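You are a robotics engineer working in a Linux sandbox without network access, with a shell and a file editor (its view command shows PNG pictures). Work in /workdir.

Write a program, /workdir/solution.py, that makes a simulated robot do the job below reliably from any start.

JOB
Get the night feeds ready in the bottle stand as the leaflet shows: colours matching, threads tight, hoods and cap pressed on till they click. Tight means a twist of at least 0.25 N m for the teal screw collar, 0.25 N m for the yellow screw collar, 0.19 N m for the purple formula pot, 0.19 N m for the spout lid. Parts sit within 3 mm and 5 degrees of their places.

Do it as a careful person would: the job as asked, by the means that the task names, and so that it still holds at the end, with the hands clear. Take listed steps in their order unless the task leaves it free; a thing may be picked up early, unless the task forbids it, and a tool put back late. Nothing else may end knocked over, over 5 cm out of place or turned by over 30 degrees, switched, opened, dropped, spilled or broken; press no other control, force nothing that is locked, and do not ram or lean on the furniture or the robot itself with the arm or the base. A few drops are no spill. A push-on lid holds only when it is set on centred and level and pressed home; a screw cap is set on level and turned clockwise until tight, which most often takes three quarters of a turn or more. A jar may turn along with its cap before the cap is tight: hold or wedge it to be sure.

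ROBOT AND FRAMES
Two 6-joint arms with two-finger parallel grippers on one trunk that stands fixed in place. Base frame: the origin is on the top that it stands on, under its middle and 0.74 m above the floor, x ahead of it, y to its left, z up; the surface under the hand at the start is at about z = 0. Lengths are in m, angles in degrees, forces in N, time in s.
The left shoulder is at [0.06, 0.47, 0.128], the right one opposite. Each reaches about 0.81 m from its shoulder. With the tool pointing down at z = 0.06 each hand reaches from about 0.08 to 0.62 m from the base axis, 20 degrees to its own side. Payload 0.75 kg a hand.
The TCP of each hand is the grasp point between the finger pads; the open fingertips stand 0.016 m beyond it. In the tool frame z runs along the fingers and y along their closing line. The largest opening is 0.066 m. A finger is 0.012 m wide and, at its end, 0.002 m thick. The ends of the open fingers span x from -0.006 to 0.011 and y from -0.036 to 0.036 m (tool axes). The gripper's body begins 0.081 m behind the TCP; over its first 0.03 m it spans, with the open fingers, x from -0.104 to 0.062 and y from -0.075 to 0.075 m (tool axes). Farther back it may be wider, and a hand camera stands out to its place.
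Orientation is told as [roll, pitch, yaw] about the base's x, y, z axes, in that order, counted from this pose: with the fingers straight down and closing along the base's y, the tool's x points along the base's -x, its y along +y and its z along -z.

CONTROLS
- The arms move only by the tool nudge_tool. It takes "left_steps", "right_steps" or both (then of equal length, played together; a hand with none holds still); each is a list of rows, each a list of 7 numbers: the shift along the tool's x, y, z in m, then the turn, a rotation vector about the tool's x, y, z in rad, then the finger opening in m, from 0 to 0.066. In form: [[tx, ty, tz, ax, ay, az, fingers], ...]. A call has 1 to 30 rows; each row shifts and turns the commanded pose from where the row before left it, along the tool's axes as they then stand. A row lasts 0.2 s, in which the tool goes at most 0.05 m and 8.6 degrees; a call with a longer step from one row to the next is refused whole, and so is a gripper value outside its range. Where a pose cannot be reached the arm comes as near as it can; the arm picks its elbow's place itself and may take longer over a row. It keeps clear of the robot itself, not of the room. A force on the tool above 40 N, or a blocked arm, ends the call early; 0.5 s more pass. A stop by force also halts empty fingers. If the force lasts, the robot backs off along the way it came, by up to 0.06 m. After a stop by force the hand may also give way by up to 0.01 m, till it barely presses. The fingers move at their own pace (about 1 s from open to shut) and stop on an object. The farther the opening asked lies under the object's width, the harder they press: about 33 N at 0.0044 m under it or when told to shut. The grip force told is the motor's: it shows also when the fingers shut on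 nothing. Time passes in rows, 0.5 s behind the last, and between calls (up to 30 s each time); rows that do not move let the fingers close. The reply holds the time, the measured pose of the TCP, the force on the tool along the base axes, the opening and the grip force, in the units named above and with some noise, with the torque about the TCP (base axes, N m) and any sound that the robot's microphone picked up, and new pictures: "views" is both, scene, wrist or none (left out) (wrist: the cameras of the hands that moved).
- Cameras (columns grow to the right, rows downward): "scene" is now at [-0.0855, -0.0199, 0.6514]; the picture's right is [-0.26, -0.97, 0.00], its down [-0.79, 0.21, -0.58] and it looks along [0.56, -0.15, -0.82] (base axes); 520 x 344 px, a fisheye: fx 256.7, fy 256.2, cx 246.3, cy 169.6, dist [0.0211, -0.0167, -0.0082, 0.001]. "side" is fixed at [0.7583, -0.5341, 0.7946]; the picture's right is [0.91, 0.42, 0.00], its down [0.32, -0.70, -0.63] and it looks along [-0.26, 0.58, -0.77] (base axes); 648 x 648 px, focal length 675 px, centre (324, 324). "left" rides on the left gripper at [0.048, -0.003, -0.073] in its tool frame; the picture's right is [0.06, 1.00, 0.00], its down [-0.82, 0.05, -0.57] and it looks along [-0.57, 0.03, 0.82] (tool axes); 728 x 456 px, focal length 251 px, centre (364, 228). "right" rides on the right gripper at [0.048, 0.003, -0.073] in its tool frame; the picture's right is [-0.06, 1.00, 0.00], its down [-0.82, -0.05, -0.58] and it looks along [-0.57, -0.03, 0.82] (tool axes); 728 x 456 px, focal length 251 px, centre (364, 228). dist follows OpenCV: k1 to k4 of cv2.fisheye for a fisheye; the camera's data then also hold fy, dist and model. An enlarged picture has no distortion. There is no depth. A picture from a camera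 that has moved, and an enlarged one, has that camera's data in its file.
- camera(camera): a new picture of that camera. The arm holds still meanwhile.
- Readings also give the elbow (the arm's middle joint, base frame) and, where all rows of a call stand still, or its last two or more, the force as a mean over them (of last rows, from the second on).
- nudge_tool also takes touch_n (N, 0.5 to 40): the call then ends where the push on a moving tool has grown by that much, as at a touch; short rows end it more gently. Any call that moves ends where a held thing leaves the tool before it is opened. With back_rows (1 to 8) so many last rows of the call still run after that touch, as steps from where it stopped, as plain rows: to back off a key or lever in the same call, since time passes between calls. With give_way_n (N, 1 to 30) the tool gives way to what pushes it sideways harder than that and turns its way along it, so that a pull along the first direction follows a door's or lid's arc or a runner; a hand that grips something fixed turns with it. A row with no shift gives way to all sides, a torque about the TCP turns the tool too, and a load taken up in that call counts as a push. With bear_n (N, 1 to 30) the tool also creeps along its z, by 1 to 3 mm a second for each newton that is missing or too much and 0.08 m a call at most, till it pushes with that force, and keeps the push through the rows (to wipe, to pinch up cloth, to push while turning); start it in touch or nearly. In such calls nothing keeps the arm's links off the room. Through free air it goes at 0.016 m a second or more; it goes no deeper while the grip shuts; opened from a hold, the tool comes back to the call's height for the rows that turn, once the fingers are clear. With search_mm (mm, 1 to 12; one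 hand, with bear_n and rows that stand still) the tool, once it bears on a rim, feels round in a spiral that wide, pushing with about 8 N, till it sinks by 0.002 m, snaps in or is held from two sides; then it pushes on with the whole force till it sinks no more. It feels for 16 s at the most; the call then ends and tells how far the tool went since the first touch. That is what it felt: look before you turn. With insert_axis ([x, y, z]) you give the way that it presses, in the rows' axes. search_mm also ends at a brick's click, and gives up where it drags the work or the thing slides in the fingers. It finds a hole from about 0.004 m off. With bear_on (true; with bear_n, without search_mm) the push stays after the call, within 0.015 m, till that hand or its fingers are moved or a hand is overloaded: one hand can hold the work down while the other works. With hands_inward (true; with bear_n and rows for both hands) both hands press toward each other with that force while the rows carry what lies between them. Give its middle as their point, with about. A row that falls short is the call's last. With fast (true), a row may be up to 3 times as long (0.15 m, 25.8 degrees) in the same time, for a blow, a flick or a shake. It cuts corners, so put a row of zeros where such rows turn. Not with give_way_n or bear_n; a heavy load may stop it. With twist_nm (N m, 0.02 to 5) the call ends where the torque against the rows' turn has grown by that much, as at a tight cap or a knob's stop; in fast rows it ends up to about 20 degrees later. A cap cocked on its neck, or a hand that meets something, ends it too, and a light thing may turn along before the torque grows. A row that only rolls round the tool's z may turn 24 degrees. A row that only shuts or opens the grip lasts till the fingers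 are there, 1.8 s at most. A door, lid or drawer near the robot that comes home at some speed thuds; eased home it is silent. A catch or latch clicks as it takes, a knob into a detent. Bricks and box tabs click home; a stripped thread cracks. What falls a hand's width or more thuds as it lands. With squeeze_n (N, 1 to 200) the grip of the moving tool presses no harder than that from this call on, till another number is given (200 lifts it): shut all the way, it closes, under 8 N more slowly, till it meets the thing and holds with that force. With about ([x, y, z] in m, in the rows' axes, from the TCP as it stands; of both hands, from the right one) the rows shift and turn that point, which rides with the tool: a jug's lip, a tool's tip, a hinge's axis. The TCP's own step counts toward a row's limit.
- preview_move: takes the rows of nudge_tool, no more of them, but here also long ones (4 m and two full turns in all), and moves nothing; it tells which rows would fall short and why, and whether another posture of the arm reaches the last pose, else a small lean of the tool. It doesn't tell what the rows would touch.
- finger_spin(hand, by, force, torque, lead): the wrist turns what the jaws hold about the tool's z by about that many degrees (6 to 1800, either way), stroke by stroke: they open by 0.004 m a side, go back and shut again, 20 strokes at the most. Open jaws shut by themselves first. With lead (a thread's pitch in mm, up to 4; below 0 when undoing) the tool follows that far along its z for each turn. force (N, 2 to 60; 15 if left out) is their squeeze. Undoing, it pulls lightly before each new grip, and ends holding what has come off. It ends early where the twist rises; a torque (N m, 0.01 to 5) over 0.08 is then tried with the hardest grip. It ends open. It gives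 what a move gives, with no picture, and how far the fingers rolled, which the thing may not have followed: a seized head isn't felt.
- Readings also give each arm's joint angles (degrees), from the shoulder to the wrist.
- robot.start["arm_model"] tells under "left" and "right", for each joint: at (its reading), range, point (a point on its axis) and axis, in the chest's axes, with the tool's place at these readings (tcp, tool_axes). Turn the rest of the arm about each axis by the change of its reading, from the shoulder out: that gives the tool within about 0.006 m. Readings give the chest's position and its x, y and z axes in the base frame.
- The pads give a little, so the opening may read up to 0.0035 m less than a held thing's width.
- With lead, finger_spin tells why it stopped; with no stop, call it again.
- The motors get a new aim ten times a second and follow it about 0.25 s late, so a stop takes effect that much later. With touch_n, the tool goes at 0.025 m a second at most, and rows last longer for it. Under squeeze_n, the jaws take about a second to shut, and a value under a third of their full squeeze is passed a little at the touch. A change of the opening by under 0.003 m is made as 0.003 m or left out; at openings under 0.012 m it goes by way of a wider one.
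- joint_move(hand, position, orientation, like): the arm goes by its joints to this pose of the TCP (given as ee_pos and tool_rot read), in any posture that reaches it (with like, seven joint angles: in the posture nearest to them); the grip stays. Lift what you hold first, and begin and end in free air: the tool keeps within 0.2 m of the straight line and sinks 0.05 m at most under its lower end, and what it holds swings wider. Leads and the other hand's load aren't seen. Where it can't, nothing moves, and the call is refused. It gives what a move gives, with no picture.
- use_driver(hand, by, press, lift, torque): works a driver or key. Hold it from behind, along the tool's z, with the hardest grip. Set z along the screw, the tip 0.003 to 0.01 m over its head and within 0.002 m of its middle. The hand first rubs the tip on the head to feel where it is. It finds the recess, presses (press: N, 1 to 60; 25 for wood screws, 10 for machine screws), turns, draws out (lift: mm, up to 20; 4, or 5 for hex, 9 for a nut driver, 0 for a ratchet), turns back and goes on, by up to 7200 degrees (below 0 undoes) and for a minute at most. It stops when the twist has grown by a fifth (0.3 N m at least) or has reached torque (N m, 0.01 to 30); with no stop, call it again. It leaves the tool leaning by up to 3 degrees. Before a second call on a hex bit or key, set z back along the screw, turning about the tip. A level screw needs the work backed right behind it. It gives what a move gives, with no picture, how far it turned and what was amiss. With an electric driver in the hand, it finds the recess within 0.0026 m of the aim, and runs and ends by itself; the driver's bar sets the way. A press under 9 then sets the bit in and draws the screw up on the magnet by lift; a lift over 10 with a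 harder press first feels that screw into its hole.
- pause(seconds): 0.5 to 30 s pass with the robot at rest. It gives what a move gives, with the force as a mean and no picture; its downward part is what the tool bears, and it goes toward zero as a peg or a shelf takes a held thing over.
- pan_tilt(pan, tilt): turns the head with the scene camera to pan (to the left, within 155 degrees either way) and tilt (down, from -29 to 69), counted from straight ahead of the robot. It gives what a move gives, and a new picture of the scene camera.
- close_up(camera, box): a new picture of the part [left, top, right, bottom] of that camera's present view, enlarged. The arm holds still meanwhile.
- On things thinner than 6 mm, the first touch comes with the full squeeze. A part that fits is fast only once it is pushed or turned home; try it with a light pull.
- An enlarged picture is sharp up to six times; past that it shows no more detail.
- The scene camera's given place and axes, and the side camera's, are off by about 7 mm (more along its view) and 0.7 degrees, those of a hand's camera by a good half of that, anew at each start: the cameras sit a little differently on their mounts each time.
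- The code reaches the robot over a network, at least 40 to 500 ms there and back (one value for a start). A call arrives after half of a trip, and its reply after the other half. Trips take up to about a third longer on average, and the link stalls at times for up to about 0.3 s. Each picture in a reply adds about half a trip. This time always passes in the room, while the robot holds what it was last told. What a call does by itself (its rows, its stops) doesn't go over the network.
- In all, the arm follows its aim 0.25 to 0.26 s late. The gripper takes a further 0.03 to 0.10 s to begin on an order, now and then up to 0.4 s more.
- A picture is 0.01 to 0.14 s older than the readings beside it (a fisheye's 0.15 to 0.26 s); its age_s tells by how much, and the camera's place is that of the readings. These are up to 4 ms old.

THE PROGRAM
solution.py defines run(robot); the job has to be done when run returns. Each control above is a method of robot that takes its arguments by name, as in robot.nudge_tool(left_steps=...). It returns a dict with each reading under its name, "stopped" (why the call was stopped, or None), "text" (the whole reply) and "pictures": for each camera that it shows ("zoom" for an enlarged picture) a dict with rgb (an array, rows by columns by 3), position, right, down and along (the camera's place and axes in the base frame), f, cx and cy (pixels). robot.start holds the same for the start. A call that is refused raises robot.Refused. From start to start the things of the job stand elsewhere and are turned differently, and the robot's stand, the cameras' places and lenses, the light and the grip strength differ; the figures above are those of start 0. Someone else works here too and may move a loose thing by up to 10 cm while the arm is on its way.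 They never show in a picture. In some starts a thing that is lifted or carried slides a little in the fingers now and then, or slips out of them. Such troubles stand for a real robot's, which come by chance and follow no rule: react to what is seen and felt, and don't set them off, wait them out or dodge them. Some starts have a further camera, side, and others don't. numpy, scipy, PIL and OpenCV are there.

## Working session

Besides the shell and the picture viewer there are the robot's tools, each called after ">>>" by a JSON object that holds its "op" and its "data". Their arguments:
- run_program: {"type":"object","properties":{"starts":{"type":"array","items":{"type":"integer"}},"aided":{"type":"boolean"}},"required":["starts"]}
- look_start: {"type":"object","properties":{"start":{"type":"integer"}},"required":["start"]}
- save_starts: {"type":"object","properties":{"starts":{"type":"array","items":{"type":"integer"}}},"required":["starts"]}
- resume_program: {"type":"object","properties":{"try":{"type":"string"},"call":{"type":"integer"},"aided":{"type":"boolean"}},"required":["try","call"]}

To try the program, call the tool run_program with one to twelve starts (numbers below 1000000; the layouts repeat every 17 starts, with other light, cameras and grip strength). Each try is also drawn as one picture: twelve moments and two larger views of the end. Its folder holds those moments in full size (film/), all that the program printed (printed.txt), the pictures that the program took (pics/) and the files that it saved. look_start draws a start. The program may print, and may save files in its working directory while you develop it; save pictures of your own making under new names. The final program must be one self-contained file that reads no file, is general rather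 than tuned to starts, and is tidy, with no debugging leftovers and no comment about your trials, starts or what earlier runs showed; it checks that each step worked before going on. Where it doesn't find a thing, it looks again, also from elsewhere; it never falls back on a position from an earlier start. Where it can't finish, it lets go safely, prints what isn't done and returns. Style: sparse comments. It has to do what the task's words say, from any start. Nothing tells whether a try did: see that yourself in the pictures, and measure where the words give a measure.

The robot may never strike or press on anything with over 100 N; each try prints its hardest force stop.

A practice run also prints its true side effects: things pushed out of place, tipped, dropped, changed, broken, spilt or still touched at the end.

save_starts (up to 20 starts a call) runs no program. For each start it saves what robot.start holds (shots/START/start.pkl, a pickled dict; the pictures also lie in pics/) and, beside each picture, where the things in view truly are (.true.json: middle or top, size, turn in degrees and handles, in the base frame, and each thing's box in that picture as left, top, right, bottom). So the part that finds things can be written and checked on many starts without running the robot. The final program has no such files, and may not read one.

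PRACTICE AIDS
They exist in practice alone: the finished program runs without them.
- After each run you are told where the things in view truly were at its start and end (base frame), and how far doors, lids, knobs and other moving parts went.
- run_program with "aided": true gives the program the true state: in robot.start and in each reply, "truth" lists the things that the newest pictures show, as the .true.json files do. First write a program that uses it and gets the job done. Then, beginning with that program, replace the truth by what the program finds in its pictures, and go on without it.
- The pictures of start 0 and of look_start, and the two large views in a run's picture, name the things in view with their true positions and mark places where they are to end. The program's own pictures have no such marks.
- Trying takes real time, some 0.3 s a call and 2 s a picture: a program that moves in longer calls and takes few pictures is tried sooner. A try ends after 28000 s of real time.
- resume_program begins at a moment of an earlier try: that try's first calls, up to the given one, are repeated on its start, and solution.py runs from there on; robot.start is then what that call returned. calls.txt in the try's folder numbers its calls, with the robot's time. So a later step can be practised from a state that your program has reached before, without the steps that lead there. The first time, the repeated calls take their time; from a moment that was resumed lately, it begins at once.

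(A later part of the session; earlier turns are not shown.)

```bash
cd /workdir && cat src/c_vision.py src/d_world.py
```

```text
# ---------------------------------------------------------------- pictures

# One finger in the tool frame, y counted from its half of the opening.
FINGER_OUTLINE = MM * np.array([[16.8, 23, -30], [7.5, 3.3, 16.1], [7.5, 0, 16.1], [-1.9, 0, 16.1],
                                [-25.3, 6.5, -48]])
FINGER_HULL = np.vstack([FINGER_OUTLINE, MM * np.array([
    [32, 7, -48], [32, 32, -48], [-27, 7, -52], [-27, 32, -52], [25, 8, -68], [25, 32, -68],
    [-20, 8, -72], [-20, 32, -72]])])


def fingers(points, gap):
    return [(points + [0, gap / 2, 0]) * [1, side, 1] for side in (-1, 1)]


def ramp(x):
    return np.clip(x + 0.5, 0, 1)


class Picture:
    def __init__(self, data, camera):
        self.camera = camera
        self.f = float(data["f"])
        self.centre = np.array([data["cx"], data["cy"]], float) - 0.5
        u, _, vt = np.linalg.svd(np.array([data["right"], data["down"], data["along"]], float).T)
        self.told = pose(u @ vt, data["position"])
        self.image = cv2.GaussianBlur((data["rgb"] * camera.balance).astype(np.float32), (0, 0), 0.7)
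        self.hsv = cv2.cvtColor(cv2.GaussianBlur(self.image, (0, 0), 0.6), cv2.COLOR_RGB2HSV)
        self.size = np.array(self.image.shape[1::-1])
        self.covered = np.zeros(self.image.shape[:2], np.float32)
        self.gap = math.inf
        self.mount = np.eye(4)
        self.maps = {}

    def view(self, x):
        return self.camera.view(x, self.told)

    def project(self, points):
        return self.centre + self.f * points[..., :2] / np.maximum(points[..., 2:], 2 * MM)

    def rays(self, uv):
        return np.concatenate([(uv - self.centre) / self.f, np.ones(uv.shape[:-1] + (1,))], -1)

    def inside(self, uv, margin=0):
        return np.all((uv >= margin) & (uv <= self.size - 1 - margin), -1)

    def sample(self, layer, uv):
        if not len(uv):
            return np.zeros(uv.shape[:-1] + layer.shape[2:])
        flat = uv.astype(np.float32).reshape(len(uv), -1, 2)
        found = cv2.remap(layer, flat, None, cv2.INTER_LINEAR, borderMode=cv2.BORDER_REPLICATE)
        return found.reshape(uv.shape[:-1] + layer.shape[2:])

    def likeness(self, colour):
        """How well each pixel matches the colour, from 0 to 1."""
        if colour not in self.maps:
            hue, width, s0, s1, v0, v1 = COLOURS[colour]
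            h, s, v = np.moveaxis(self.hsv, -1, 0)
            self.maps[colour] = (ramp((width - np.abs((h - hue + 180) % 360 - 180)) / (0.35 * width))
                                 * ramp((s - s0) / 0.1) * ramp((s1 - s) / 0.1)
                                 * ramp((v - v0) / 20) * ramp((v1 - v) / 20)).astype(np.float32)
        return self.maps[colour]

    def cover_fingers(self, mount, gap):
        self.mount, self.gap = mount, gap
        for hull in fingers(FINGER_HULL, gap):
            uv = np.clip(self.project(apply(inv(mount), hull)), -9999, 9999).astype(np.int32)
            cv2.fillConvexPoly(self.covered, cv2.convexHull(uv), 1.0)
        self.covered = cv2.dilate(self.covered, np.ones((7, 7)))

    def behind_fingers(self, points):
        between = np.abs(apply(self.mount, points)[:, 1]) < self.gap / 2 - 2 * MM
        return (self.sample(self.covered, self.project(points)) > 0.5) & ~between

    def pixel_rates(self, points, normals):
        """Pixels gained along the normals for a shift of the points (camera frame)."""
        depth = points[:, 2:]
        return self.f / depth * np.c_[normals, -(normals * points[:, :2]).sum(1) / depth[:, 0]]

    def normals(self, points, tangents):
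        t = unit(self.project(points + 1e-4 * tangents) - self.project(points))
        return np.c_[t[:, 1], -t[:, 0]]


def white_balance(pictures):
    """Gains that make the trays, the least coloured part of the work area, a grey of 110."""
    grid = np.mgrid[0.36:0.65:0.005, -0.42:0.46:0.005, 0:1].reshape(3, -1).T
    pixels = []
    for picture in pictures:
        points = apply(inv(picture.told), grid)
        uv = picture.project(points)
        uv = uv[picture.inside(uv) & (points[:, 2] > 0.05) & (norm(points) < 1.1)]
        pixels.append(picture.sample(picture.image, uv)[picture.sample(picture.covered, uv) < 0.5])
    pixels = np.vstack(pixels)
    pixels = pixels[pixels.max(1) > 0.45 * np.median(pixels.max(1))]
    saturation = 1 - pixels.min(1) / pixels.max(1)
    return 110 / np.median(pixels[saturation <= np.quantile(saturation, 0.2)], 0)


def find_mount(picture, nominal, gap):
    """The hand camera's true pose in the tool frame, from the outline of the black fingers."""
    points, tangents = [], []
    for side, corners in zip((-1, 1), fingers(FINGER_OUTLINE, gap)):
        for a, count, end in ((0, 24, 0.95), (2, 6, 0.85), (3, 24, 0.7)):
            edge = corners[a + 1] - corners[a]
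            points.append(corners[a] + np.linspace(0.1, end, count)[:, None] * edge)
            tangents.append(np.tile(-side * edge, (count, 1)))
    points, tangents = np.vstack(points), np.vstack(tangents)
    prior = np.diag(1 / np.r_[[3.5 * MM] * 3, [0.3 * DEG] * 3] ** 2)
    brightness, x = picture.image.max(-1), np.zeros(6)
    for reach in (30, 25, 20, 12, 8, 5, 3, 2, 2):
        view = inv(nominal @ motion(x))
        seen = apply(view, points)
        uv, normals = picture.project(seen), picture.normals(seen, tangents @ view[:3, :3].T)
        t = np.arange(-reach - 2, reach + 2.1, 0.5)
        line = picture.sample(brightness, uv[:, None] + t[:, None] * normals[:, None])
        rise = (line[:, 6:-2] - line[:, 2:-6]) * (line[:, :-8] < 75)
        best = rise.argmax(1)
        error, strength = t[4:-4][best], np.clip(rise.max(1) / 25, 0, 1)
        rates = picture.pixel_rates(seen, normals)
        J, sigma, step = -np.c_[rates, np.cross(seen, rates)], max(reach / 4, 0.7), np.zeros(6)
        for _ in range(5):
            weight = strength / (sigma ** 2 + (error - J @ step) ** 2)
            step = np.linalg.solve(prior + J.T @ (J * weight[:, None]), J.T @ (weight * error) - prior @ x)
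        x += step
    return nominal @ motion(x), np.mean(strength * (np.abs(error) < 1.1))


def nearest_hits(rays, bodies):
    """For each ray the depth, the body and whether its own colour shows; bodies are (thing, pose)."""
    depth, who = np.full(len(rays), np.inf), np.full(len(rays), -1)
    own, directions = np.zeros(len(rays), bool), unit(rays)
    for k, (thing, A) in enumerate(bodies):
        shape = thing.shape
        middle = A[:3, :3] @ shape.middle + A[:3, 3]
        near = np.nonzero(middle @ middle - (directions @ middle) ** 2 < 1.04 * shape.bound ** 2)[0]
        if len(near):
            t, strip = shape.cast(inv(A)[:3, 3], rays[near] @ A[:3, :3])
            front = t < depth[near]
            depth[near[front]], who[near[front]], own[near[front]] = t[front], k, shape.own[strip[front]]
    return depth, who, own


def in_view(picture, shape, A):
    middle = A[:3, :3] @ shape.middle + A[:3, 3]
    return middle[2] > 0.03 and picture.inside(picture.project(middle), -shape.bound * picture.f / middle[2])


class Outline:
    """The edges of a thing that should show in a picture. Normals point away from its colour."""

    def __init__(self, picture, thing, A, others):
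        self.picture, self.colour = picture, thing.colour
        distance = norm(A[:3, :3] @ thing.shape.middle + A[:3, 3])
        points, tangents = thing.shape.edges(inv(A)[:3, 3], max(3.5 * distance / picture.f, 1.3 * MM))
        seen = apply(A, points)
        uv, normals = picture.project(seen), picture.normals(seen, tangents @ A[:3, :3].T)
        aside = np.maximum(0.4 * MM * picture.f / np.maximum(seen[:, 2:], MM), 0.6) * normals
        bodies = [(thing, A)] + others
        hits = nearest_hits(picture.rays(np.vstack([uv - aside, uv + aside, uv])), bodies)
        depth, who, own = [layer.reshape(3, -1) for layer in hits]
        alike = own & np.array([other.colour == thing.colour for other, _ in bodies])[who]
        keep = (picture.inside(uv, 4) & (seen[:, 2] > 0.02) & (depth[2] > seen[:, 2] - 1.5 * MM)
                & ((who == 0) & own)[:2].any(0) & ~picture.behind_fingers(seen))
        normals[alike[1] & ~alike[0]] *= -1
        self.points, self.uv, self.normals = points[keep], uv[keep], normals[keep]
        self.outer = ~(alike[0] & alike[1])[keep]

    def candidates(self, reach):
        """Offsets and strengths of the edges that lie along each normal."""
        picture, n = self.picture, self.normals
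        t = np.arange(-reach - 3, reach + 4.0)
        line = self.uv[:, None] + t[:, None] * n[:, None]
        band = line[:, :, None] + np.c_[-n[:, 1], n[:, 0]][:, None, None] * np.array([[-1.2], [0], [1.2]])
        rgb = picture.sample(picture.image, band).mean(2)
        shade = "shaded " + self.colour if "shaded " + self.colour in COLOURS else self.colour
        loose, like = [picture.sample(picture.likeness(c), band).mean(2) for c in (shade, self.colour)]
        within, beyond = np.maximum(loose[:, :-6], loose[:, 1:-5]), np.minimum(like[:, 6:], like[:, 5:-1])
        slope = norm(rgb[:, 2:] - rgb[:, :-2])[:, 2:-2] / 2
        contrast = (slope / (0.03 * rgb.max(-1)[:, 3:-3] + 2)) ** 2
        outer = within * (1 - (0.3 if self.colour == "grey" else 0.95) * beyond)
        strength = np.where(self.outer[:, None], outer, 0.4 * within * beyond) * contrast / (1 + contrast)
        a, b, c = slope[:, :-2], slope[:, 1:-1], slope[:, 2:]
        between = np.clip(0.5 * (a - c) / np.minimum(a - 2 * b + c, -1e-6), -0.5, 0.5)
        return t[4:-4] + between, strength[:, 1:-1] * (b >= a) * (b > c) * picture.inside(line[:, 4:-4], 1)

    def best_shift(self, spread):
        """The shift of the whole outline, within this covariance, that best parts its colour off."""
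        reach = np.minimum(3.5 * np.sqrt(np.diag(spread)), 90)
        step = max(1.5, reach.max() / 25)
        shifts = np.mgrid[-reach[0]:reach[0]:step, -reach[1]:reach[1]:step].reshape(2, -1).T
        like = cv2.GaussianBlur(self.picture.likeness(self.colour), (0, 0), step / 2)
        some = np.nonzero(self.outer)[0][::1 + self.outer.sum() // 80]
        uv, n = self.uv[some, None] + shifts, (1 + step) * self.normals[some, None]
        score = (self.picture.sample(like, uv - n) - self.picture.sample(like, uv + n)).mean(0)
        return shifts[np.argmax(score - 0.01 * (shifts @ np.linalg.inv(spread) * shifts).sum(1))]


class Sighting:
    """A thing's pose in the camera frame, fitted to its edges from a guess with a covariance.
    H and g give the cost of small moves from that pose, support the share of edges found."""

    def __init__(self, picture, thing, guess, spread, others):
        self.A, self.support, self.edges, self.shown = guess, 0.0, 0, 0.0
        line = Outline(picture, thing, guess, others)
        self.edges = line.outer.sum()
        if self.edges < 10:
            return
        x, middle = np.zeros(6), np.tile(line.points.mean(0), (2, 1))
        J = self.rates(picture, middle, np.eye(2))
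        pixels = J @ spread @ J.T + np.eye(2)
        if np.trace(pixels) > 4.0 ** 2 and thing.colour != "grey":
            x = spread @ J.T @ np.linalg.solve(pixels, line.best_shift(pixels))
        width = np.clip(math.sqrt(np.trace(pixels)), 2.0, 0.04 * np.ptp(line.uv, axis=0).max() + 1.5)
        for width in np.geomspace(width, 1.1, 2 + int(width > 2.5) + int(width > 4.5)):
            self.A = guess @ motion(x)
            line = Outline(picture, thing, self.A, others)
            if line.outer.sum() < 10:
                return
            offsets, strength = line.candidates(int(2.5 * width + 3))
            for _ in range(4):
                self.A = guess @ motion(x)
                now = ((picture.project(apply(self.A, line.points)) - line.uv) * line.normals).sum(1)
                error = offsets - now[:, None]
                match = strength * np.exp(-0.5 * (error / width) ** 2)
                found = match.sum(1)
                error, found = (match * error).sum(1) / (found + 1e-9), found / (found + 0.15)
                J, weight = self.rates(picture, line.points, line.normals), found / width ** 2
                self.H, self.g = J.T @ (J * weight[:, None]), J.T @ (weight * error)
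                x = np.linalg.solve(np.eye(6) + spread @ self.H, spread @ (self.g + self.H @ x))
        self.edges, self.support = line.outer.sum(), found[line.outer].mean()
        self.line = line

    def rates(self, picture, points, normals):
        rates = picture.pixel_rates(apply(self.A, points), normals) @ self.A[:3, :3]
        return np.c_[rates, np.cross(points, rates)]


def match_colour(picture, thing, A, like, others, reach):
    """Slides the thing's coloured area over the picture: the best score and its shift in pixels."""
    shape = thing.shape
    middle = A[:3, :3] @ shape.middle + A[:3, 3]
    radius = shape.bound * picture.f * norm(middle) / middle[2] ** 2
    step = radius / 22
    half, slide = 26, int(reach * picture.f / middle[2] / step) + 1

    def grid(n):
        return picture.project(middle) + step * np.mgrid[-n:n + 1, -n:n + 1][::-1].transpose(1, 2, 0)

    _, _, own = nearest_hits(picture.rays(grid(half).reshape(-1, 2)), [(thing, A)])
    own = own.reshape(2 * half + 1, -1).astype(np.float32)
    around = cv2.dilate(own, np.ones((9, 9))) - cv2.dilate(own, np.ones((2, 2)))
    uv = grid(half + slide)
    depth, _, _ = nearest_hits(picture.rays(uv.reshape(-1, 2)), others)
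    free = ((depth.reshape(uv.shape[:2]) > middle[2]) & picture.inside(uv)
            & (picture.sample(picture.covered, uv) < 0.5)).astype(np.float32)
    seen = picture.sample(like, uv) * free
    hit, shown, spill = [cv2.matchTemplate(a, b, cv2.TM_CCORR) for a, b in
                         ((seen, own), (free, own), (seen, around))]
    score = hit / (0.75 * shown + 0.25 * own.sum() + 1.5 * spill + 1)
    row, column = np.unravel_index(score.argmax(), score.shape)
    return score[row, column], step * (np.array([column, row]) - slide)


# ---------------------------------------------------------------- where things are

TRAY_FLOOR, STAND_FLOOR = 0.004, 0.0124
WORK_AREA = np.array([[0.27, -0.56], [0.72, 0.60]])


def uncertainty(shape, across, along, tilt):
    """Covariance of a pose in its own frame, tilting about the shape's middle."""
    lever = np.eye(6)
    lever[:3, 3:] = np.cross(np.eye(3), shape.middle)
    return lever @ np.diag(np.array([across, across, along, tilt, tilt, 0.0]) ** 2) @ lever.T


def lying_tilt(shape):
    """The tilt at which a shape lies on its side, and how high its origin then is."""
    tilts = DEG * np.arange(60, 121)[:, None]
    r, z = shape.points.T
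    sink = (r * np.sin(tilts) - z * np.cos(tilts)).max(1)
    low = np.argmin(sink + 0.5 * shape.height * np.cos(tilts[:, 0]))
    return tilts[low, 0], sink[low]


class Thing:
    """T is the pose of its foot: in the base frame, or in the tool frame while it is held."""

    def __init__(self, world, kind, colour):
        self.kind, self.colour, self.shape = kind, colour, SHAPES[kind]
        self.name = f"{colour} {kind}"
        self.at = world.allot(np.zeros(6))
        self.T = self.holder = self.seat = None
        self.seen = self.missed = False
        world.things.append(self)

    def place(self, x):
        T = self.T @ motion(x[..., self.at])
        return self.holder.place(x) @ T if self.holder else T

    def states(self):
        return np.r_[self.at, self.holder.at] if self.holder else self.at

    def rests(self, fallen):
        """Poses that the thing may have on the table, at x = y = 0."""
        if self.kind == "ring":
            return [pose(p=UP * STAND_FLOOR)]
        poses = [pose(p=UP * TRAY_FLOOR)]
        if fallen or self.kind == "vent":
            tilt, height = lying_tilt(self.shape)
            poses += [pose(rot_about(2, a) @ rot_about(1, tilt), UP * (height + TRAY_FLOOR))
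                      for a in np.arange(24) * math.pi / 12]
        if fallen:
            poses.append(pose(rot_about(1, math.pi), UP * (self.shape.height + TRAY_FLOOR)))
        return poses


class World:
    """A Kalman filter over the poses of the things and the errors of the arms and cameras."""

    def __init__(self):
        self.x, self.P, self.things = np.zeros(0), np.zeros((0, 0)), []

    def allot(self, sigmas, mean=0.0):
        at = len(self.x) + np.arange(len(sigmas))
        self.x, self.P = np.pad(self.x, (0, len(at))), np.pad(self.P, (0, len(at)))
        self.x[at], self.P[at, at] = mean, np.square(sigmas)
        return at

    def put(self, thing, T, spread, holder=None):
        thing.T, thing.holder, thing.missed = T, holder, False
        self.P[thing.at], self.P[:, thing.at] = 0, 0
        self.P[np.ix_(thing.at, thing.at)] = spread

    def loosen(self, thing, across, along, tilt):
        self.P[np.ix_(thing.at, thing.at)] += uncertainty(thing.shape, across, along, tilt)

    def fade(self, at, sigmas, kept):
        self.x[at] *= kept
        self.P[at] *= kept
        self.P[:, at] *= kept
        self.P[at, at] += (1 - kept ** 2) * np.square(sigmas)

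    def where(self, thing):
        return thing.place(self.x)

    def known(self):
        return [thing for thing in self.things if thing.T is not None]

    def relative(self, picture, thing):
        """The thing's pose in the camera frame and its derivative by the state."""
        at = np.union1d(np.r_[picture.camera.at, picture.camera.swell], thing.states())
        x = np.tile(self.x, (len(at) + 1, 1))
        x[1 + np.arange(len(at)), at] += 1e-6
        A = inv(picture.view(x)) @ thing.place(x)
        middle = A[:, :3, :3] @ thing.shape.middle + A[:, :3, 3]
        pixels = picture.f * thing.shape.radius / norm(middle[0])
        A = moved(A, -middle * x[:, picture.camera.swell] / pixels)
        G = np.zeros((6, len(self.x)))
        G[:, at] = offset(inv(A[0]) @ A[1:]).T / 1e-6
        return A[0], G

    def bodies(self, picture, but=None):
        view = inv(picture.view(self.x))
        bodies = [(thing, view @ self.where(thing)) for thing in self.known() if thing is not but]
        return [(thing, A) for thing, A in bodies if in_view(picture, thing.shape, A)]

    @staticmethod
    def fit_error(picture, thing, A):
        """What a fit to edges gets wrong however many edges it has. A gripped teat is squashed."""
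        shape, squashed = thing.shape, thing.kind == "teat" and thing.holder is not None
        sight = shape.middle - inv(A)[:3, 3]
        across = (0.8 if squashed else 0.1) * MM + 0.25 * norm(sight) / picture.f
        spread = uncertainty(shape, across, across, 0.4 * DEG + across / shape.bound)
        spread[:3, :3] += np.outer(sight, sight) * (0.003 + 0.7 * across / shape.radius) ** 2
        return spread

    def correct(self, picture, sightings, x0, P0):
        for _ in range(3):
            info, pull = np.zeros_like(P0), np.zeros_like(x0)
            for thing, sighting in sightings:
                A, G = self.relative(picture, thing)
                soften = np.linalg.inv(np.eye(6) + sighting.H @ self.fit_error(picture, thing, A))
                error = G @ (self.x - x0) - offset(inv(sighting.A) @ A)
                info += G.T @ soften @ sighting.H @ G
                pull += G.T @ soften @ (sighting.g + sighting.H @ error)
            P = np.linalg.solve(np.eye(len(x0)) + P0 @ info, P0)
            self.x, self.P = x0 + P @ pull, (P + P.T) / 2

    def observe(self, picture):
        """Fits the things in view, the plainest first, and corrects the state by them."""
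        def plainness(body):
            thing, A = body
            faint = thing.colour in ("grey", "cream", "white") or thing.holder is not None
            return faint, norm(A[:3, 3]) / thing.shape.radius / picture.inside(picture.project(A[:3, 3])).clip(0.3)

        for thing in self.things:
            thing.seen = False
        x0, P0, sightings = self.x.copy(), self.P.copy(), []
        for thing, A in sorted(self.bodies(picture), key=plainness):
            if thing.shape.radius * picture.f / norm(A[:3, 3]) < 9:
                continue
            A, G = self.relative(picture, thing)
            spread = G @ self.P @ G.T + self.fit_error(picture, thing, A)
            others = self.bodies(picture, but=thing)
            for slack, needed in ((0.7, 0.45), (4.0, 0.58)):
                rocks = thing.kind not in ("ring", "peg")
                loose = uncertainty(thing.shape, slack * MM, rocks * slack * MM / 2, rocks * 1.5 * slack * DEG)
                sighting = Sighting(picture, thing, A, spread + loose, others)
                if sighting.edges < 15 or sighting.support > needed:
                    break
            thing.sighting = sighting
            if sighting.edges < 15 or sighting.support <= needed:
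                thing.missed |= sighting.edges > 40 and sighting.support < 0.3
                continue
            shift = offset(inv(A) @ sighting.A)
            if shift @ np.linalg.solve(np.eye(6) + sighting.H @ spread, sighting.H @ shift) > 25:
                P0[np.ix_(thing.at, thing.at)] += 2 * loose
            thing.seen, thing.missed = True, False
            sightings.append((thing, sighting))
            self.correct(picture, sightings, x0, P0)
        for thing in self.known():
            thing.T = thing.T @ motion(self.x[thing.at])
            self.x[thing.at] = 0

    def on_table(self, picture, thing, rest, pixel, level=0.5):
        """The resting pose, slid so that the axis at this share of the height shows at the pixel."""
        C = picture.view(self.x)
        ray = C[:3, :3] @ picture.rays(pixel)
        point = rest[:3, 2] * level * thing.shape.height + rest[:3, 3]
        return moved(rest, C[:3, 3] + ray * (point[2] - C[2, 3]) / min(ray[2], -1e-3) - point)

    def blobs(self, picture, thing, like, least, most):
        """Pixels of the patches of a mask that lie in the work area and have a fitting area."""
        _, _, sizes, centres = cv2.connectedComponentsWithStats((like > 0.5).astype(np.uint8))
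        eye = picture.view(self.x)[:3, 3]
        for size, centre in zip(sizes[1:, cv2.CC_STAT_AREA], centres[1:]):
            spot = self.on_table(picture, thing, pose(), centre)[:3, 3]
            area = size * (norm(spot - eye) / picture.f / MM) ** 2
            if least < area < most and np.all((spot[:2] > WORK_AREA[0]) & (spot[:2] < WORK_AREA[1])):
                yield centre

    def floor_under(self, picture, T, radius):
        """The height of the top around a thing, or None where tray and table both show."""
        a = np.arange(32) * math.pi / 16
        around = np.c_[T[:2, 3] + (radius + 8 * MM) * np.c_[np.cos(a), np.sin(a)], 0 * a]
        uv = picture.project(apply(inv(picture.view(self.x)), around))
        grey, wood = [picture.sample(picture.likeness(c), uv).sum() for c in ("grey", "wood")]
        return TRAY_FLOOR if grey > 2.5 * wood + 4 else 0.0 if wood > 4 * grey + 4 else None

    def unexplained(self, picture, like, others):
        uv = np.argwhere(like > 0.1)[:, ::-1]
        _, who, _ = nearest_hits(picture.rays(uv.astype(float)), others)
        taken = picture.covered.copy()
        taken[uv[who >= 0, 1], uv[who >= 0, 0]] = 1
        return like * (1 - cv2.dilate(taken, np.ones((3, 3))))

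    def candidates(self, picture, thing, fallen):
        """Score, pose and covariance for each place where a picture may show the thing."""
        C, others, shape = picture.view(self.x), self.bodies(picture, but=thing), thing.shape
        like = self.unexplained(picture, picture.likeness(thing.colour), others)
        for centre in self.blobs(picture, thing, like, 80, 12000):
            tried = []
            for rest in thing.rests(fallen):
                A = inv(C) @ self.on_table(picture, thing, rest, centre)
                if in_view(picture, shape, A):
                    score, shift = match_colour(picture, thing, A, like, others, 0.7 * shape.bound)
                    tried.append((score, rest, centre + shift))
            for score, rest, pixel in sorted(tried, key=lambda t: -t[0])[:3]:
                if score < 0.3:
                    break
                T = self.on_table(picture, thing, rest, pixel)
                if tilt_of(T) > 20 * DEG:
                    spread = uncertainty(shape, 3 * MM, 3 * MM, 7 * DEG)
                else:
                    floor = STAND_FLOOR if thing.kind == "ring" else self.floor_under(picture, T, shape.radius)
                    T = self.on_table(picture, thing, pose(p=UP * (2 * MM if floor is None else floor)), pixel)
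                    loose = floor is None or thing.kind == "vent"
                    spread = uncertainty(shape, 5 * MM, (2 if loose else 0.3) * MM, (2 if loose else 0.3) * DEG)
                sighting = Sighting(picture, thing, inv(C) @ T, spread, others)
                whole = picture.inside(picture.project(apply(sighting.A, shape.skin))).mean()
                yield math.sqrt(score * sighting.support) * whole, C @ sighting.A, spread

    def search(self, pictures, wanted, fallen=False):
        """Places those of the wanted things that the pictures show, the surest first."""
        wanted, found = list(wanted), {}
        while wanted:
            for thing in wanted:
                if thing.name not in found:
                    found[thing.name] = max([c for p in pictures for c in self.candidates(p, thing, fallen)],
                                            key=lambda c: c[0], default=(0, pose(), None))
            thing = max(wanted, key=lambda t: found[t.name][0])
            score, T, spread = found[thing.name]
            if score < 0.5:
                break
            thing.score = score
            self.put(thing, T, spread + uncertainty(thing.shape, 0.01, 0, 0))
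            wanted.remove(thing)
            found = {name: best for name, best in found.items()
                     if name.split()[0] != thing.colour and norm(best[1][:3, 3] - T[:3, 3]) > 0.12}

    def search_pegs(self, pictures):
        """Pegs show by their dark bores, or by a vent that stands in them."""
        for peg in [thing for thing in self.things if thing.kind == "peg" and thing.T is None]:
            spread, rest = uncertainty(peg.shape, 2 * MM, 0.3 * MM, 0.3 * DEG), pose(p=UP * TRAY_FLOOR)
            found = [(1.0, moved(rest, self.where(vent)[:3, 3] * [1, 1, 0])) for vent in self.known()
                     if vent.kind == "vent" and vent.seat is None and tilt_of(self.where(vent)) < 15 * DEG]
            for picture in pictures:
                C, others, value = picture.view(self.x), self.bodies(picture), picture.hsv[..., 2]
                size = int(13 * MM * picture.f / norm(C[:3, 3] - [0.58, -0.2, 0.04])) | 1
                dip = cv2.morphologyEx(value, cv2.MORPH_BLACKHAT, np.ones((size, size)))
                bores = self.unexplained(picture, 1.0 * (dip > 40) * (value < 55), others)
                for centre in self.blobs(picture, peg, bores, 12, 110):
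                    A = inv(C) @ self.on_table(picture, peg, rest, centre, 1.0)
                    sighting = Sighting(picture, peg, A, spread, others)
                    found.append((sighting.support, C @ sighting.A))
            taken = [self.where(other)[:3, 3] for other in self.known() if other.kind == "peg"]
            found = [(s, T) for s, T in found if s > 0.55 and all(norm(T[:3, 3] - p) > 0.03 for p in taken)]
            if found:
                peg.score, T = max(found, key=lambda c: c[0])
                self.put(peg, T, spread + uncertainty(peg.shape, 0.01, 0, 0))
```

```bash
cd /workdir && cat src/e_arm.py src/f_plan.py
```

```text
# ---------------------------------------------------------------- the robot

OPEN = 0.066
STIFFNESS = np.array([43, 265, 227, 10.4, 37.1, 10.4])
FRICTION = DEG * np.array([0.28, 0, 0.4, 0.12, 0.08, 0.25])
NOTICED = DEG * np.array([0.03, 0.04, 0.06, 0.1, 0.08, 0.15])
WANDER = np.r_[[0.7 * MM] * 3, [0.15 * DEG] * 3]


class Head:
    def __init__(self, robot, world):
        self.robot, self.balance = robot, 1.0
        self.at = world.allot([6 * MM] * 3 + [0.7 * DEG] * 3)
        self.swell = world.allot([0.2], -0.3)
        self.whole = None

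    def view(self, x, told):
        error = x[..., self.at]
        return pose(rot(error[..., 3:]) @ told[:3, :3], told[:3, 3] + error[..., :3])

    def zoom(self, point, half_angle):
        if self.whole is None:
            self.whole = Picture(self.robot.pan_tilt(pan=0, tilt=45)["pictures"]["scene"], self)
        whole = self.whole
        ray = unit(apply(inv(whole.told), np.array([point]))[0])
        half = whole.f * half_angle
        centre = whole.centre + whole.f * math.acos(ray[2]) * unit(ray[:2])
        centre = np.clip(centre, half, whole.size - half)
        box = [int(v) for v in np.r_[centre - half, centre + half]]
        return self.robot.close_up(camera="scene", box=box)["pictures"]["zoom"]

    def survey(self):
        shots = [self.zoom([0.5, y, 0.03], 13 * DEG) for y in (0.04, 0.35, -0.27)]
        if np.isscalar(self.balance):
            self.balance = white_balance([Picture(shot, self) for shot in shots])
        return [Picture(shot, self) for shot in shots]


class Arm:
    """q holds the joint angles as the motors read them; the world's state makes them true."""

    def __init__(self, robot, world, hand):
        self.robot, self.world, self.hand = robot, world, hand
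        self.sign = 1 if hand == "left" else -1
        self.shoulder = np.array([0.06, 0.47 * self.sign, 0.128])
        self.at = world.allot(np.r_[DEG * np.array([2, 2, 2, 4, 2, 2]), 0.5, 0.5, 1.0,
                                    [4 * MM] * 3, 0.4 * DEG, 0.4 * DEG, 0,
                                    [0.5 * MM] * 3, [0.3 * DEG] * 3, WANDER])
        world.x[self.at[7]] = 1.0
        self.swell = world.allot([0.2], -0.3)
        self.balance, self.held = 1.0, None
        self.q = ik(self.reading(robot.start))
        told = Picture(robot.start["pictures"][hand], self).told
        self.nominal = self.mount = inv(moved(self.reading(robot.start), self.shoulder)) @ told
        self.aim = fk(self.q - droop(self.q))
        self.opening, self.gap = OPEN, robot.start[hand + "_finger_gap"]
        self.side, self.trim = np.zeros(6, int), np.zeros((3, 6))

    def reading(self, reply):
        R = Rotation.from_euler("xyz", reply[self.hand + "_tool_rot"], degrees=True).as_matrix()
        return pose(R @ R_DOWN, reply[self.hand + "_ee_pos"] - self.shoulder)

    def bend(self, x, q):
        c = x[..., self.at]
        return c[..., :6] + droop(q) * (c[..., 6:9] @ np.eye(6)[[1, 2, 4]])

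    def ends(self, x):
        c = x[..., self.at]
        return moved(motion(c[..., 9:15]), self.shoulder), motion(c[..., 15:21] + c[..., 21:27])

    def place(self, x, q=None):
        q = self.q if q is None else q
        base, tip = self.ends(x)
        return base @ fk(q + self.bend(x, q)) @ tip

    def view(self, x, told):
        return self.place(x) @ self.mount

    def tool(self, q=None):
        return self.place(self.world.x, q)

    def solve(self, T):
        base, tip = self.ends(self.world.x)
        real = ik(inv(base) @ T @ inv(tip))
        q = real - self.bend(self.world.x, real)
        q = real - self.bend(self.world.x, q)
        return np.where(real[..., 2:3] > ELBOW_BEND + 6 * DEG, q, real)

    def arrive(self, q):
        self.world.fade(self.at[21:], WANDER, math.exp(-np.abs(q - self.q).sum() / (60 * DEG)))
        self.q = q

    def read(self, reply):
        self.arrive(ik(self.reading(reply)))
        self.gap, self.reply = reply[self.hand + "_finger_gap"], reply
        return reply

    def shoot(self, data=None):
        picture = Picture(data or self.robot.camera(camera=self.hand)["pictures"][self.hand], self)
        picture.cover_fingers(self.mount, self.gap)
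        self.arrive(ik(moved(picture.told @ inv(self.nominal), -self.shoulder)))
        return picture

    def look(self):
        picture = self.shoot()
        self.world.observe(picture)
        return picture

    def calibrate(self):
        """Finds the camera's mount and colour cast; True if the fingers showed well enough."""
        data = self.robot.camera(camera=self.hand)["pictures"][self.hand]
        self.balance = self.balance * white_balance([self.shoot(data)])
        self.mount, support = find_mount(self.shoot(data), self.nominal, self.gap)
        self.world.observe(self.shoot(data))
        return support > 0.55

    def rows(self, joints):
        """Rows that take the commanded pose to that of these joint angles."""
        start, change = self.aim, offset(inv(self.aim) @ fk(joints))
        count = math.ceil(max(norm(change[:3]) / 0.045, norm(change[3:]) / (8 * DEG), 1))
        rows = []
        for i in range(1, count + 1):
            aim = start @ motion(change * i / count)
            rows.append(offset(inv(self.aim) @ aim).tolist() + [self.opening])
            self.aim = aim
        return rows

    def send(self, rows, **options):
        for i in range(0, len(rows), 30):
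            reply = self.read(self.robot.nudge_tool(**{self.hand + "_steps": rows[i:i + 30]}, **options))
            if reply["stopped"]:
                break
        return reply

    def aim_for(self, q, wrench=None):
        """The command that makes the soft, sticky joints rest at q and push with the wrench."""
        sag = droop(q)
        stick = FRICTION + [0, 0.6 * sag[1], 0, 0, 0, 0]
        aim = q - sag + self.side * stick + self.trim[self.side, np.arange(6)]
        return aim if wrench is None else aim + jacobian(q).T @ wrench / STIFFNESS

    def follow(self, path, speed, rest=2, wrench=None, **options):
        """Moves through joint angles, easing in and out."""
        path = np.vstack([self.q, path])
        miles = mileage(path)
        count = math.ceil(miles[-1] / (0.2 * speed) + 0.5)
        shares = np.arange(1, count + 1) / count
        marks = miles[-1] * (shares - 0.12 * np.sin(2 * math.pi * shares))
        rows, anchor = [], self.q
        for q in np.stack([np.interp(marks, miles, angles) for angles in path.T], 1):
            asked = np.abs(q - anchor) > NOTICED
            self.side = np.where(asked, np.sign(q - anchor), self.side).astype(int)
            anchor = np.where(asked, q, anchor)
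            rows += self.rows(self.aim_for(q, wrench))
        return self.send(rows + [[0, 0, 0, 0, 0, 0, self.opening]] * rest, **options)

    def line(self, T):
        start = self.tool()
        count = math.ceil(norm(offset(inv(start) @ T) * [1, 1, 1, 0.2, 0.2, 0.2]) / 0.01 + 0.01)
        return self.solve(blend(start, T, np.arange(1, count + 1) / count))

    def glide(self, T, speed=0.04, **options):
        """Goes straight through free air, and learns from where the joints come to rest."""
        path, start = self.line(T), self.q
        reply = self.follow(path, speed, **options)
        miss = np.clip(path[-1] - self.q, -0.4 * DEG, 0.4 * DEG)
        slid = self.side * (self.q - start) > 0.4 * DEG
        self.trim[self.side, np.arange(6)] += [0.5, 0.5, 0.5, 0.3, 0.2, 0.3] * miss * slid
        self.trim *= 0.95
        return reply

    def miss(self, T, point, slack):
        """Shift and turn that take the tool to T, at a point of the base frame, in units of slack."""
        change = T @ inv(self.tool())
        return np.r_[apply(change, point[None])[0] - point, offset(change)[3:]] / slack

    def trim_to(self, T, point, slack):
        """A small correction, which leaves the sticky big joints alone where the wrist can do it."""
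        J, miss = jacobian(self.q), self.miss(T, point, slack)
        J[:3] += np.cross(J[3:].T, point - self.tool()[:3, 3]).T
        J, options = J / slack[:, None], []
        for free in itertools.product((0, 1), (0, 1), (0, 1), (1,), (1,), (1,)):
            A = J * free
            step = np.linalg.solve(A.T @ A + np.eye(6) / (4 * DEG) ** 2, A.T @ miss)
            effort = np.where(step * self.side > 0, 0.5, 1.5) @ (np.array(free) * [0.5, 1, 1, 0, 0, 0])
            options.append((((miss - A @ step) ** 2).sum() + effort, step))
        step = min(options, key=lambda option: option[0])[1]
        self.side[step == 0] = 0
        return self.follow([self.q + step], 0.03)

    def jump(self, q):
        """A joint move; it also makes the commanded pose known again."""
        T = self.aim = fk(q - droop(q))
        rpy = Rotation.from_matrix(T[:3, :3] @ R_DOWN).as_euler("xyz", degrees=True)
        self.side = np.zeros(6, int)
        return self.read(self.robot.joint_move(
            hand=self.hand, position=(T[:3, 3] + self.shoulder).tolist(), orientation=rpy.tolist(),
            like=np.insert(q * MIRROR[self.hand] / DEG, 2, 0).tolist()))

    def grip(self, opening, **options):
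        self.opening = opening
        return self.send([[0, 0, 0, 0, 0, 0, opening]], **options)

    def posture(self, x, y, z, azimuth, tilt):
        """Joint angles for a pose given for the left arm and mirrored for the right."""
        T = pose(lean(self.sign * azimuth * DEG, tilt * DEG), (x, self.sign * y, z))
        return ik(moved(T, -self.shoulder))



# ---------------------------------------------------------------- planning

FINGERTIP = MM * np.array([2.5, 0, 16])
BACK_OFF = 0.06
SPINS = np.arange(48) * math.pi / 24

# For each kind: how low the fingertips reach on it (mm), its width there (mm), and the least and
# greatest angle between the fingers and its axis. The first hold is the one that seats it.
HOLDS = {
    "bottle": [(89, 40, 0, 80), (50, 54, 70, 130)],
    "vent": [(72.5, 23, 0, 70), (40, 7.6, 50, 130)],
    "teat": [(4.5, 30.8, 0, 70), (2, 30.8, 80, 120)],
    "collar": [(4, 55.4, 0, 70), (1, 55.4, 80, 180)],
    "hood": [(18, 56, 0, 70), (14, 56, 80, 180)],
    "base pot": [(28, 54, 0, 70)],
    "top pot": [(28, 54, 0, 70)],
    "lid": [(10, 54, 0, 70), (8, 54, 80, 180)],
    "cap": [(4, 28, 0, 70), (3, 28, 80, 180)],
}


class Grasp:
    """T is the tool's pose in the frame of the thing."""

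    def __init__(self, low, width, angle, flipped, seats):
        self.width, self.angle, self.seats = width, angle, seats
        self.opening = min(width + 20 * MM, OPEN)
        R, s = lean(0, angle) @ rot_about(2, math.pi * flipped), math.sin(angle)
        self.T = pose(R, np.array([8 * MM * s, 0, low + 4.7 * MM * s]) - R @ FINGERTIP)
        self.merit = -abs(angle / DEG - 35) / 15 - 2 * flipped


GRASPS = {kind: [Grasp(low * MM, width * MM, angle * DEG, flipped, i == 0)
                 for i, (low, width, least, most) in enumerate(holds)
                 for angle in range(least, most + 1, 5 if i == 0 else 10) for flipped in (0, 1)]
          for kind, holds in HOLDS.items()}


def hand_spheres(gap):
    """Centres and radii in the tool frame."""
    d = np.array([1.5, 5, 10, 17, 26, 38, 52, 68, 85])
    r = np.minimum(1 + 0.21 * d, 11.5)
    half = np.minimum(5 + 0.35 * d, 29) - r
    rows = [np.c_[2.5 + k * half, side * (gap / MM / 2 + 0.11 * d + r), 16 - d, r]
            for side in (-1, 1) for k in (-1, 0, 1)]
    rows += [[x, y, -96, 18] for x in (-16, 16) for y in range(-60, 61, 30)]
    rows += [[53, 0, -82, 15], [-82, -10, -112, 24], [-82, 10, -112, 24], [-50, 0, -120, 24],
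             [0, 0, -130, 36], [0, 0, -165, 36], [0, 0, -200, 40]]
    return MM * np.vstack(rows)


class Planner:
    def __init__(self, world, arms):
        self.world, self.arms = world, arms

    def spheres(self, arm, q, gap, load=None):
        hand = hand_spheres(gap)
        if load:
            skin = apply(load[1], load[0].shape.skin)
            hand = np.vstack([hand, np.c_[skin, np.zeros(len(skin))]])
        elbow, wrist, _, _ = chain(q)
        links = arm.shoulder + np.stack([0.6 * elbow, elbow] + [elbow + s * (wrist - elbow) for s in
                                                               (0.2, 0.4, 0.55, 0.7, 0.85)], 1)
        radii = np.r_[hand[:, 3], MM * np.array([45, 60, 50, 40, 36, 36, 36])]
        return np.concatenate([apply(arm.tool(q), hand[:, :3]), links], 1), radii

    def clearance(self, arm, q, gap, but=(), close=(), load=None):
        """For each row of q the distance from everything, up to 4 cm. Things named close may be
        grazed; load is a thing and its pose in the tool frame."""
        if not len(q):
            return np.zeros(0)
        centres, radii = self.spheres(arm, q, gap, load)
        x, y, z = np.moveaxis(centres, -1, 0)
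        leaflet = np.max([0.89 * (x - 0.315 + 0.51 * z), z - 0.27, np.abs(y - 0.025) - 0.285], 0)
        floor = z - np.where(radii < 4 * MM, TRAY_FLOOR - 4 * MM, 6 * MM)
        room = np.minimum(np.minimum(leaflet, floor) - radii, 0.04)
        for thing in self.world.known():
            if thing not in but and thing.holder is not arm:
                points = apply(inv(self.world.where(thing)), centres)
                near = norm(points - thing.shape.middle) < thing.shape.bound + radii + 0.04
                distance = thing.shape.distance(points[near]) - radii[np.nonzero(near)[1]]
                room[near] = np.minimum(room[near], distance + 8 * MM * (thing in close))
        for other in self.arms:
            if other is not arm:
                theirs, sizes = self.spheres(other, other.q[None], other.gap)
                near = norm(centres - theirs[0].mean(0)) < 0.45
                distance = (cdist(centres[near], theirs[0]) - sizes).min(1) - radii[np.nonzero(near)[1]]
                room[near] = np.minimum(room[near], distance - 5 * MM)
        return room.min(1)

    def merits(self, arm, thing, T, grasp, rise, close):
        """How good the grasp is at each spin, for the thing at T and raised by rise; -inf if unfit."""
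        tools = spun(T, SPINS) @ grasp.T
        q = arm.solve(np.stack([tools, along(tools, -BACK_OFF / 2), along(tools, -BACK_OFF),
                                moved(tools, UP * rise / 2), moved(tools, UP * rise)]))
        slack = leeway(q).min(0)
        fit = np.nonzero((slack > 0) & (np.abs(q - q[0]).max((0, 2)) < 60 * DEG))[0]
        merit = np.full(len(SPINS), -np.inf)
        if len(fit):
            room = self.clearance(arm, q[:, fit].reshape(-1, 6), grasp.opening, but=[thing], close=close)
            room = room.reshape(5, -1).min(0) / MM
            ease = (np.minimum(slack[fit] / DEG, 16) / 3 - np.abs(q[0, fit, 3:]).sum(1) / (90 * DEG)
                    - 8 * np.abs(tools[fit, 2, 1]))
            merit[fit] = np.where(room > 1, 4 * np.log(np.clip(room, 1, 14)) + ease, -np.inf)
        return merit

    def table(self, arm, thing, T, rise, close=(), seating=False):
        return np.array([self.merits(arm, thing, T, grasp, rise, close) if grasp.seats or not seating
                         else np.full(len(SPINS), -np.inf) for grasp in GRASPS[thing.kind]])

    def stretch(self, a, b, level):
        """Joint angles from a to b; with level, the tool takes the shortest turn."""
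        shares = np.linspace(0, 1, 2 + int(mileage(np.array([a, b]))[-1] / 0.015))
        if not level:
            return a + shares[:, None] * (b - a)
        A, B = [pose(rot_about(2, -q[0])) @ fk(q) for q in (a, b)]
        return ik(pose(rot_about(2, a[0] + shares * (b[0] - a[0]))) @ blend(A, B, shares))

    def route(self, arm, goal, gap):
        """A clear path to these joint angles, or None. A pot stays upright on it."""
        thing = arm.held
        load = thing and (thing, thing.T)
        ends = np.array([arm.q, goal])
        end_room = self.clearance(arm, ends, gap, load=load)
        end_slack = min(leeway(ends).min(), 0) - 6 * DEG

        def clear(a, b):
            for level in (True, False):
                path = self.stretch(a, b, level)
                tools = arm.tool(path)
                far = norm(tools[:, None, :3, 3] - arm.tool(ends)[:, :3, 3])
                needed = np.minimum((np.minimum(end_room, 0.02) - 2 * MM + 0.15 * far).min(1), 0.022)
                spills = thing and "pot" in thing.kind and tilt_of(tools @ thing.T).max() > 12 * DEG
                if (not spills and leeway(path).min() > end_slack and np.abs(np.diff(path, axis=0)).max() < 14 * DEG
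                        and np.all(self.clearance(arm, path, gap, load=load) > needed)):
                    return path
            return None

        def detours(q):
            T, inward = fk(q), -np.array([math.cos(q[0]), math.sin(q[0]), 0])
            shifts = [UP * up + inward * back for up in (0.03, 0.06, 0.1, 0.15, 0.2) for back in (0, 0.05, 0.11)]
            turned = [pose(rot_about(2, turn) @ T[:3, :3], T[:3, 3]) for turn in (0, -0.6, 0.6)]
            return [q] + [v for v in ik(np.array([moved(V, s) for V in turned for s in shifts])) if leeway(v) > 0]

        firsts, lasts, parts = detours(arm.q), detours(goal), {}
        pairs = [(mileage(np.array([arm.q, a, b, goal]))[-1], i, j)
                 for i, a in enumerate(firsts) for j, b in enumerate(lasts)]
        tried = 0
        for _, i, j in sorted(pairs):
            for key, a, b in ((("first", i), arm.q, firsts[i]), (("last", j), lasts[j], goal)):
                if key not in parts:
                    parts[key] = clear(a, b)
            if parts["first", i] is not None and parts["last", j] is not None:
                middle, tried = clear(firsts[i], lasts[j]), tried + 1
                if middle is not None:
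                    return np.vstack([parts["first", i], middle, parts["last", j]])
                if tried > 400:
                    break
        return None
```

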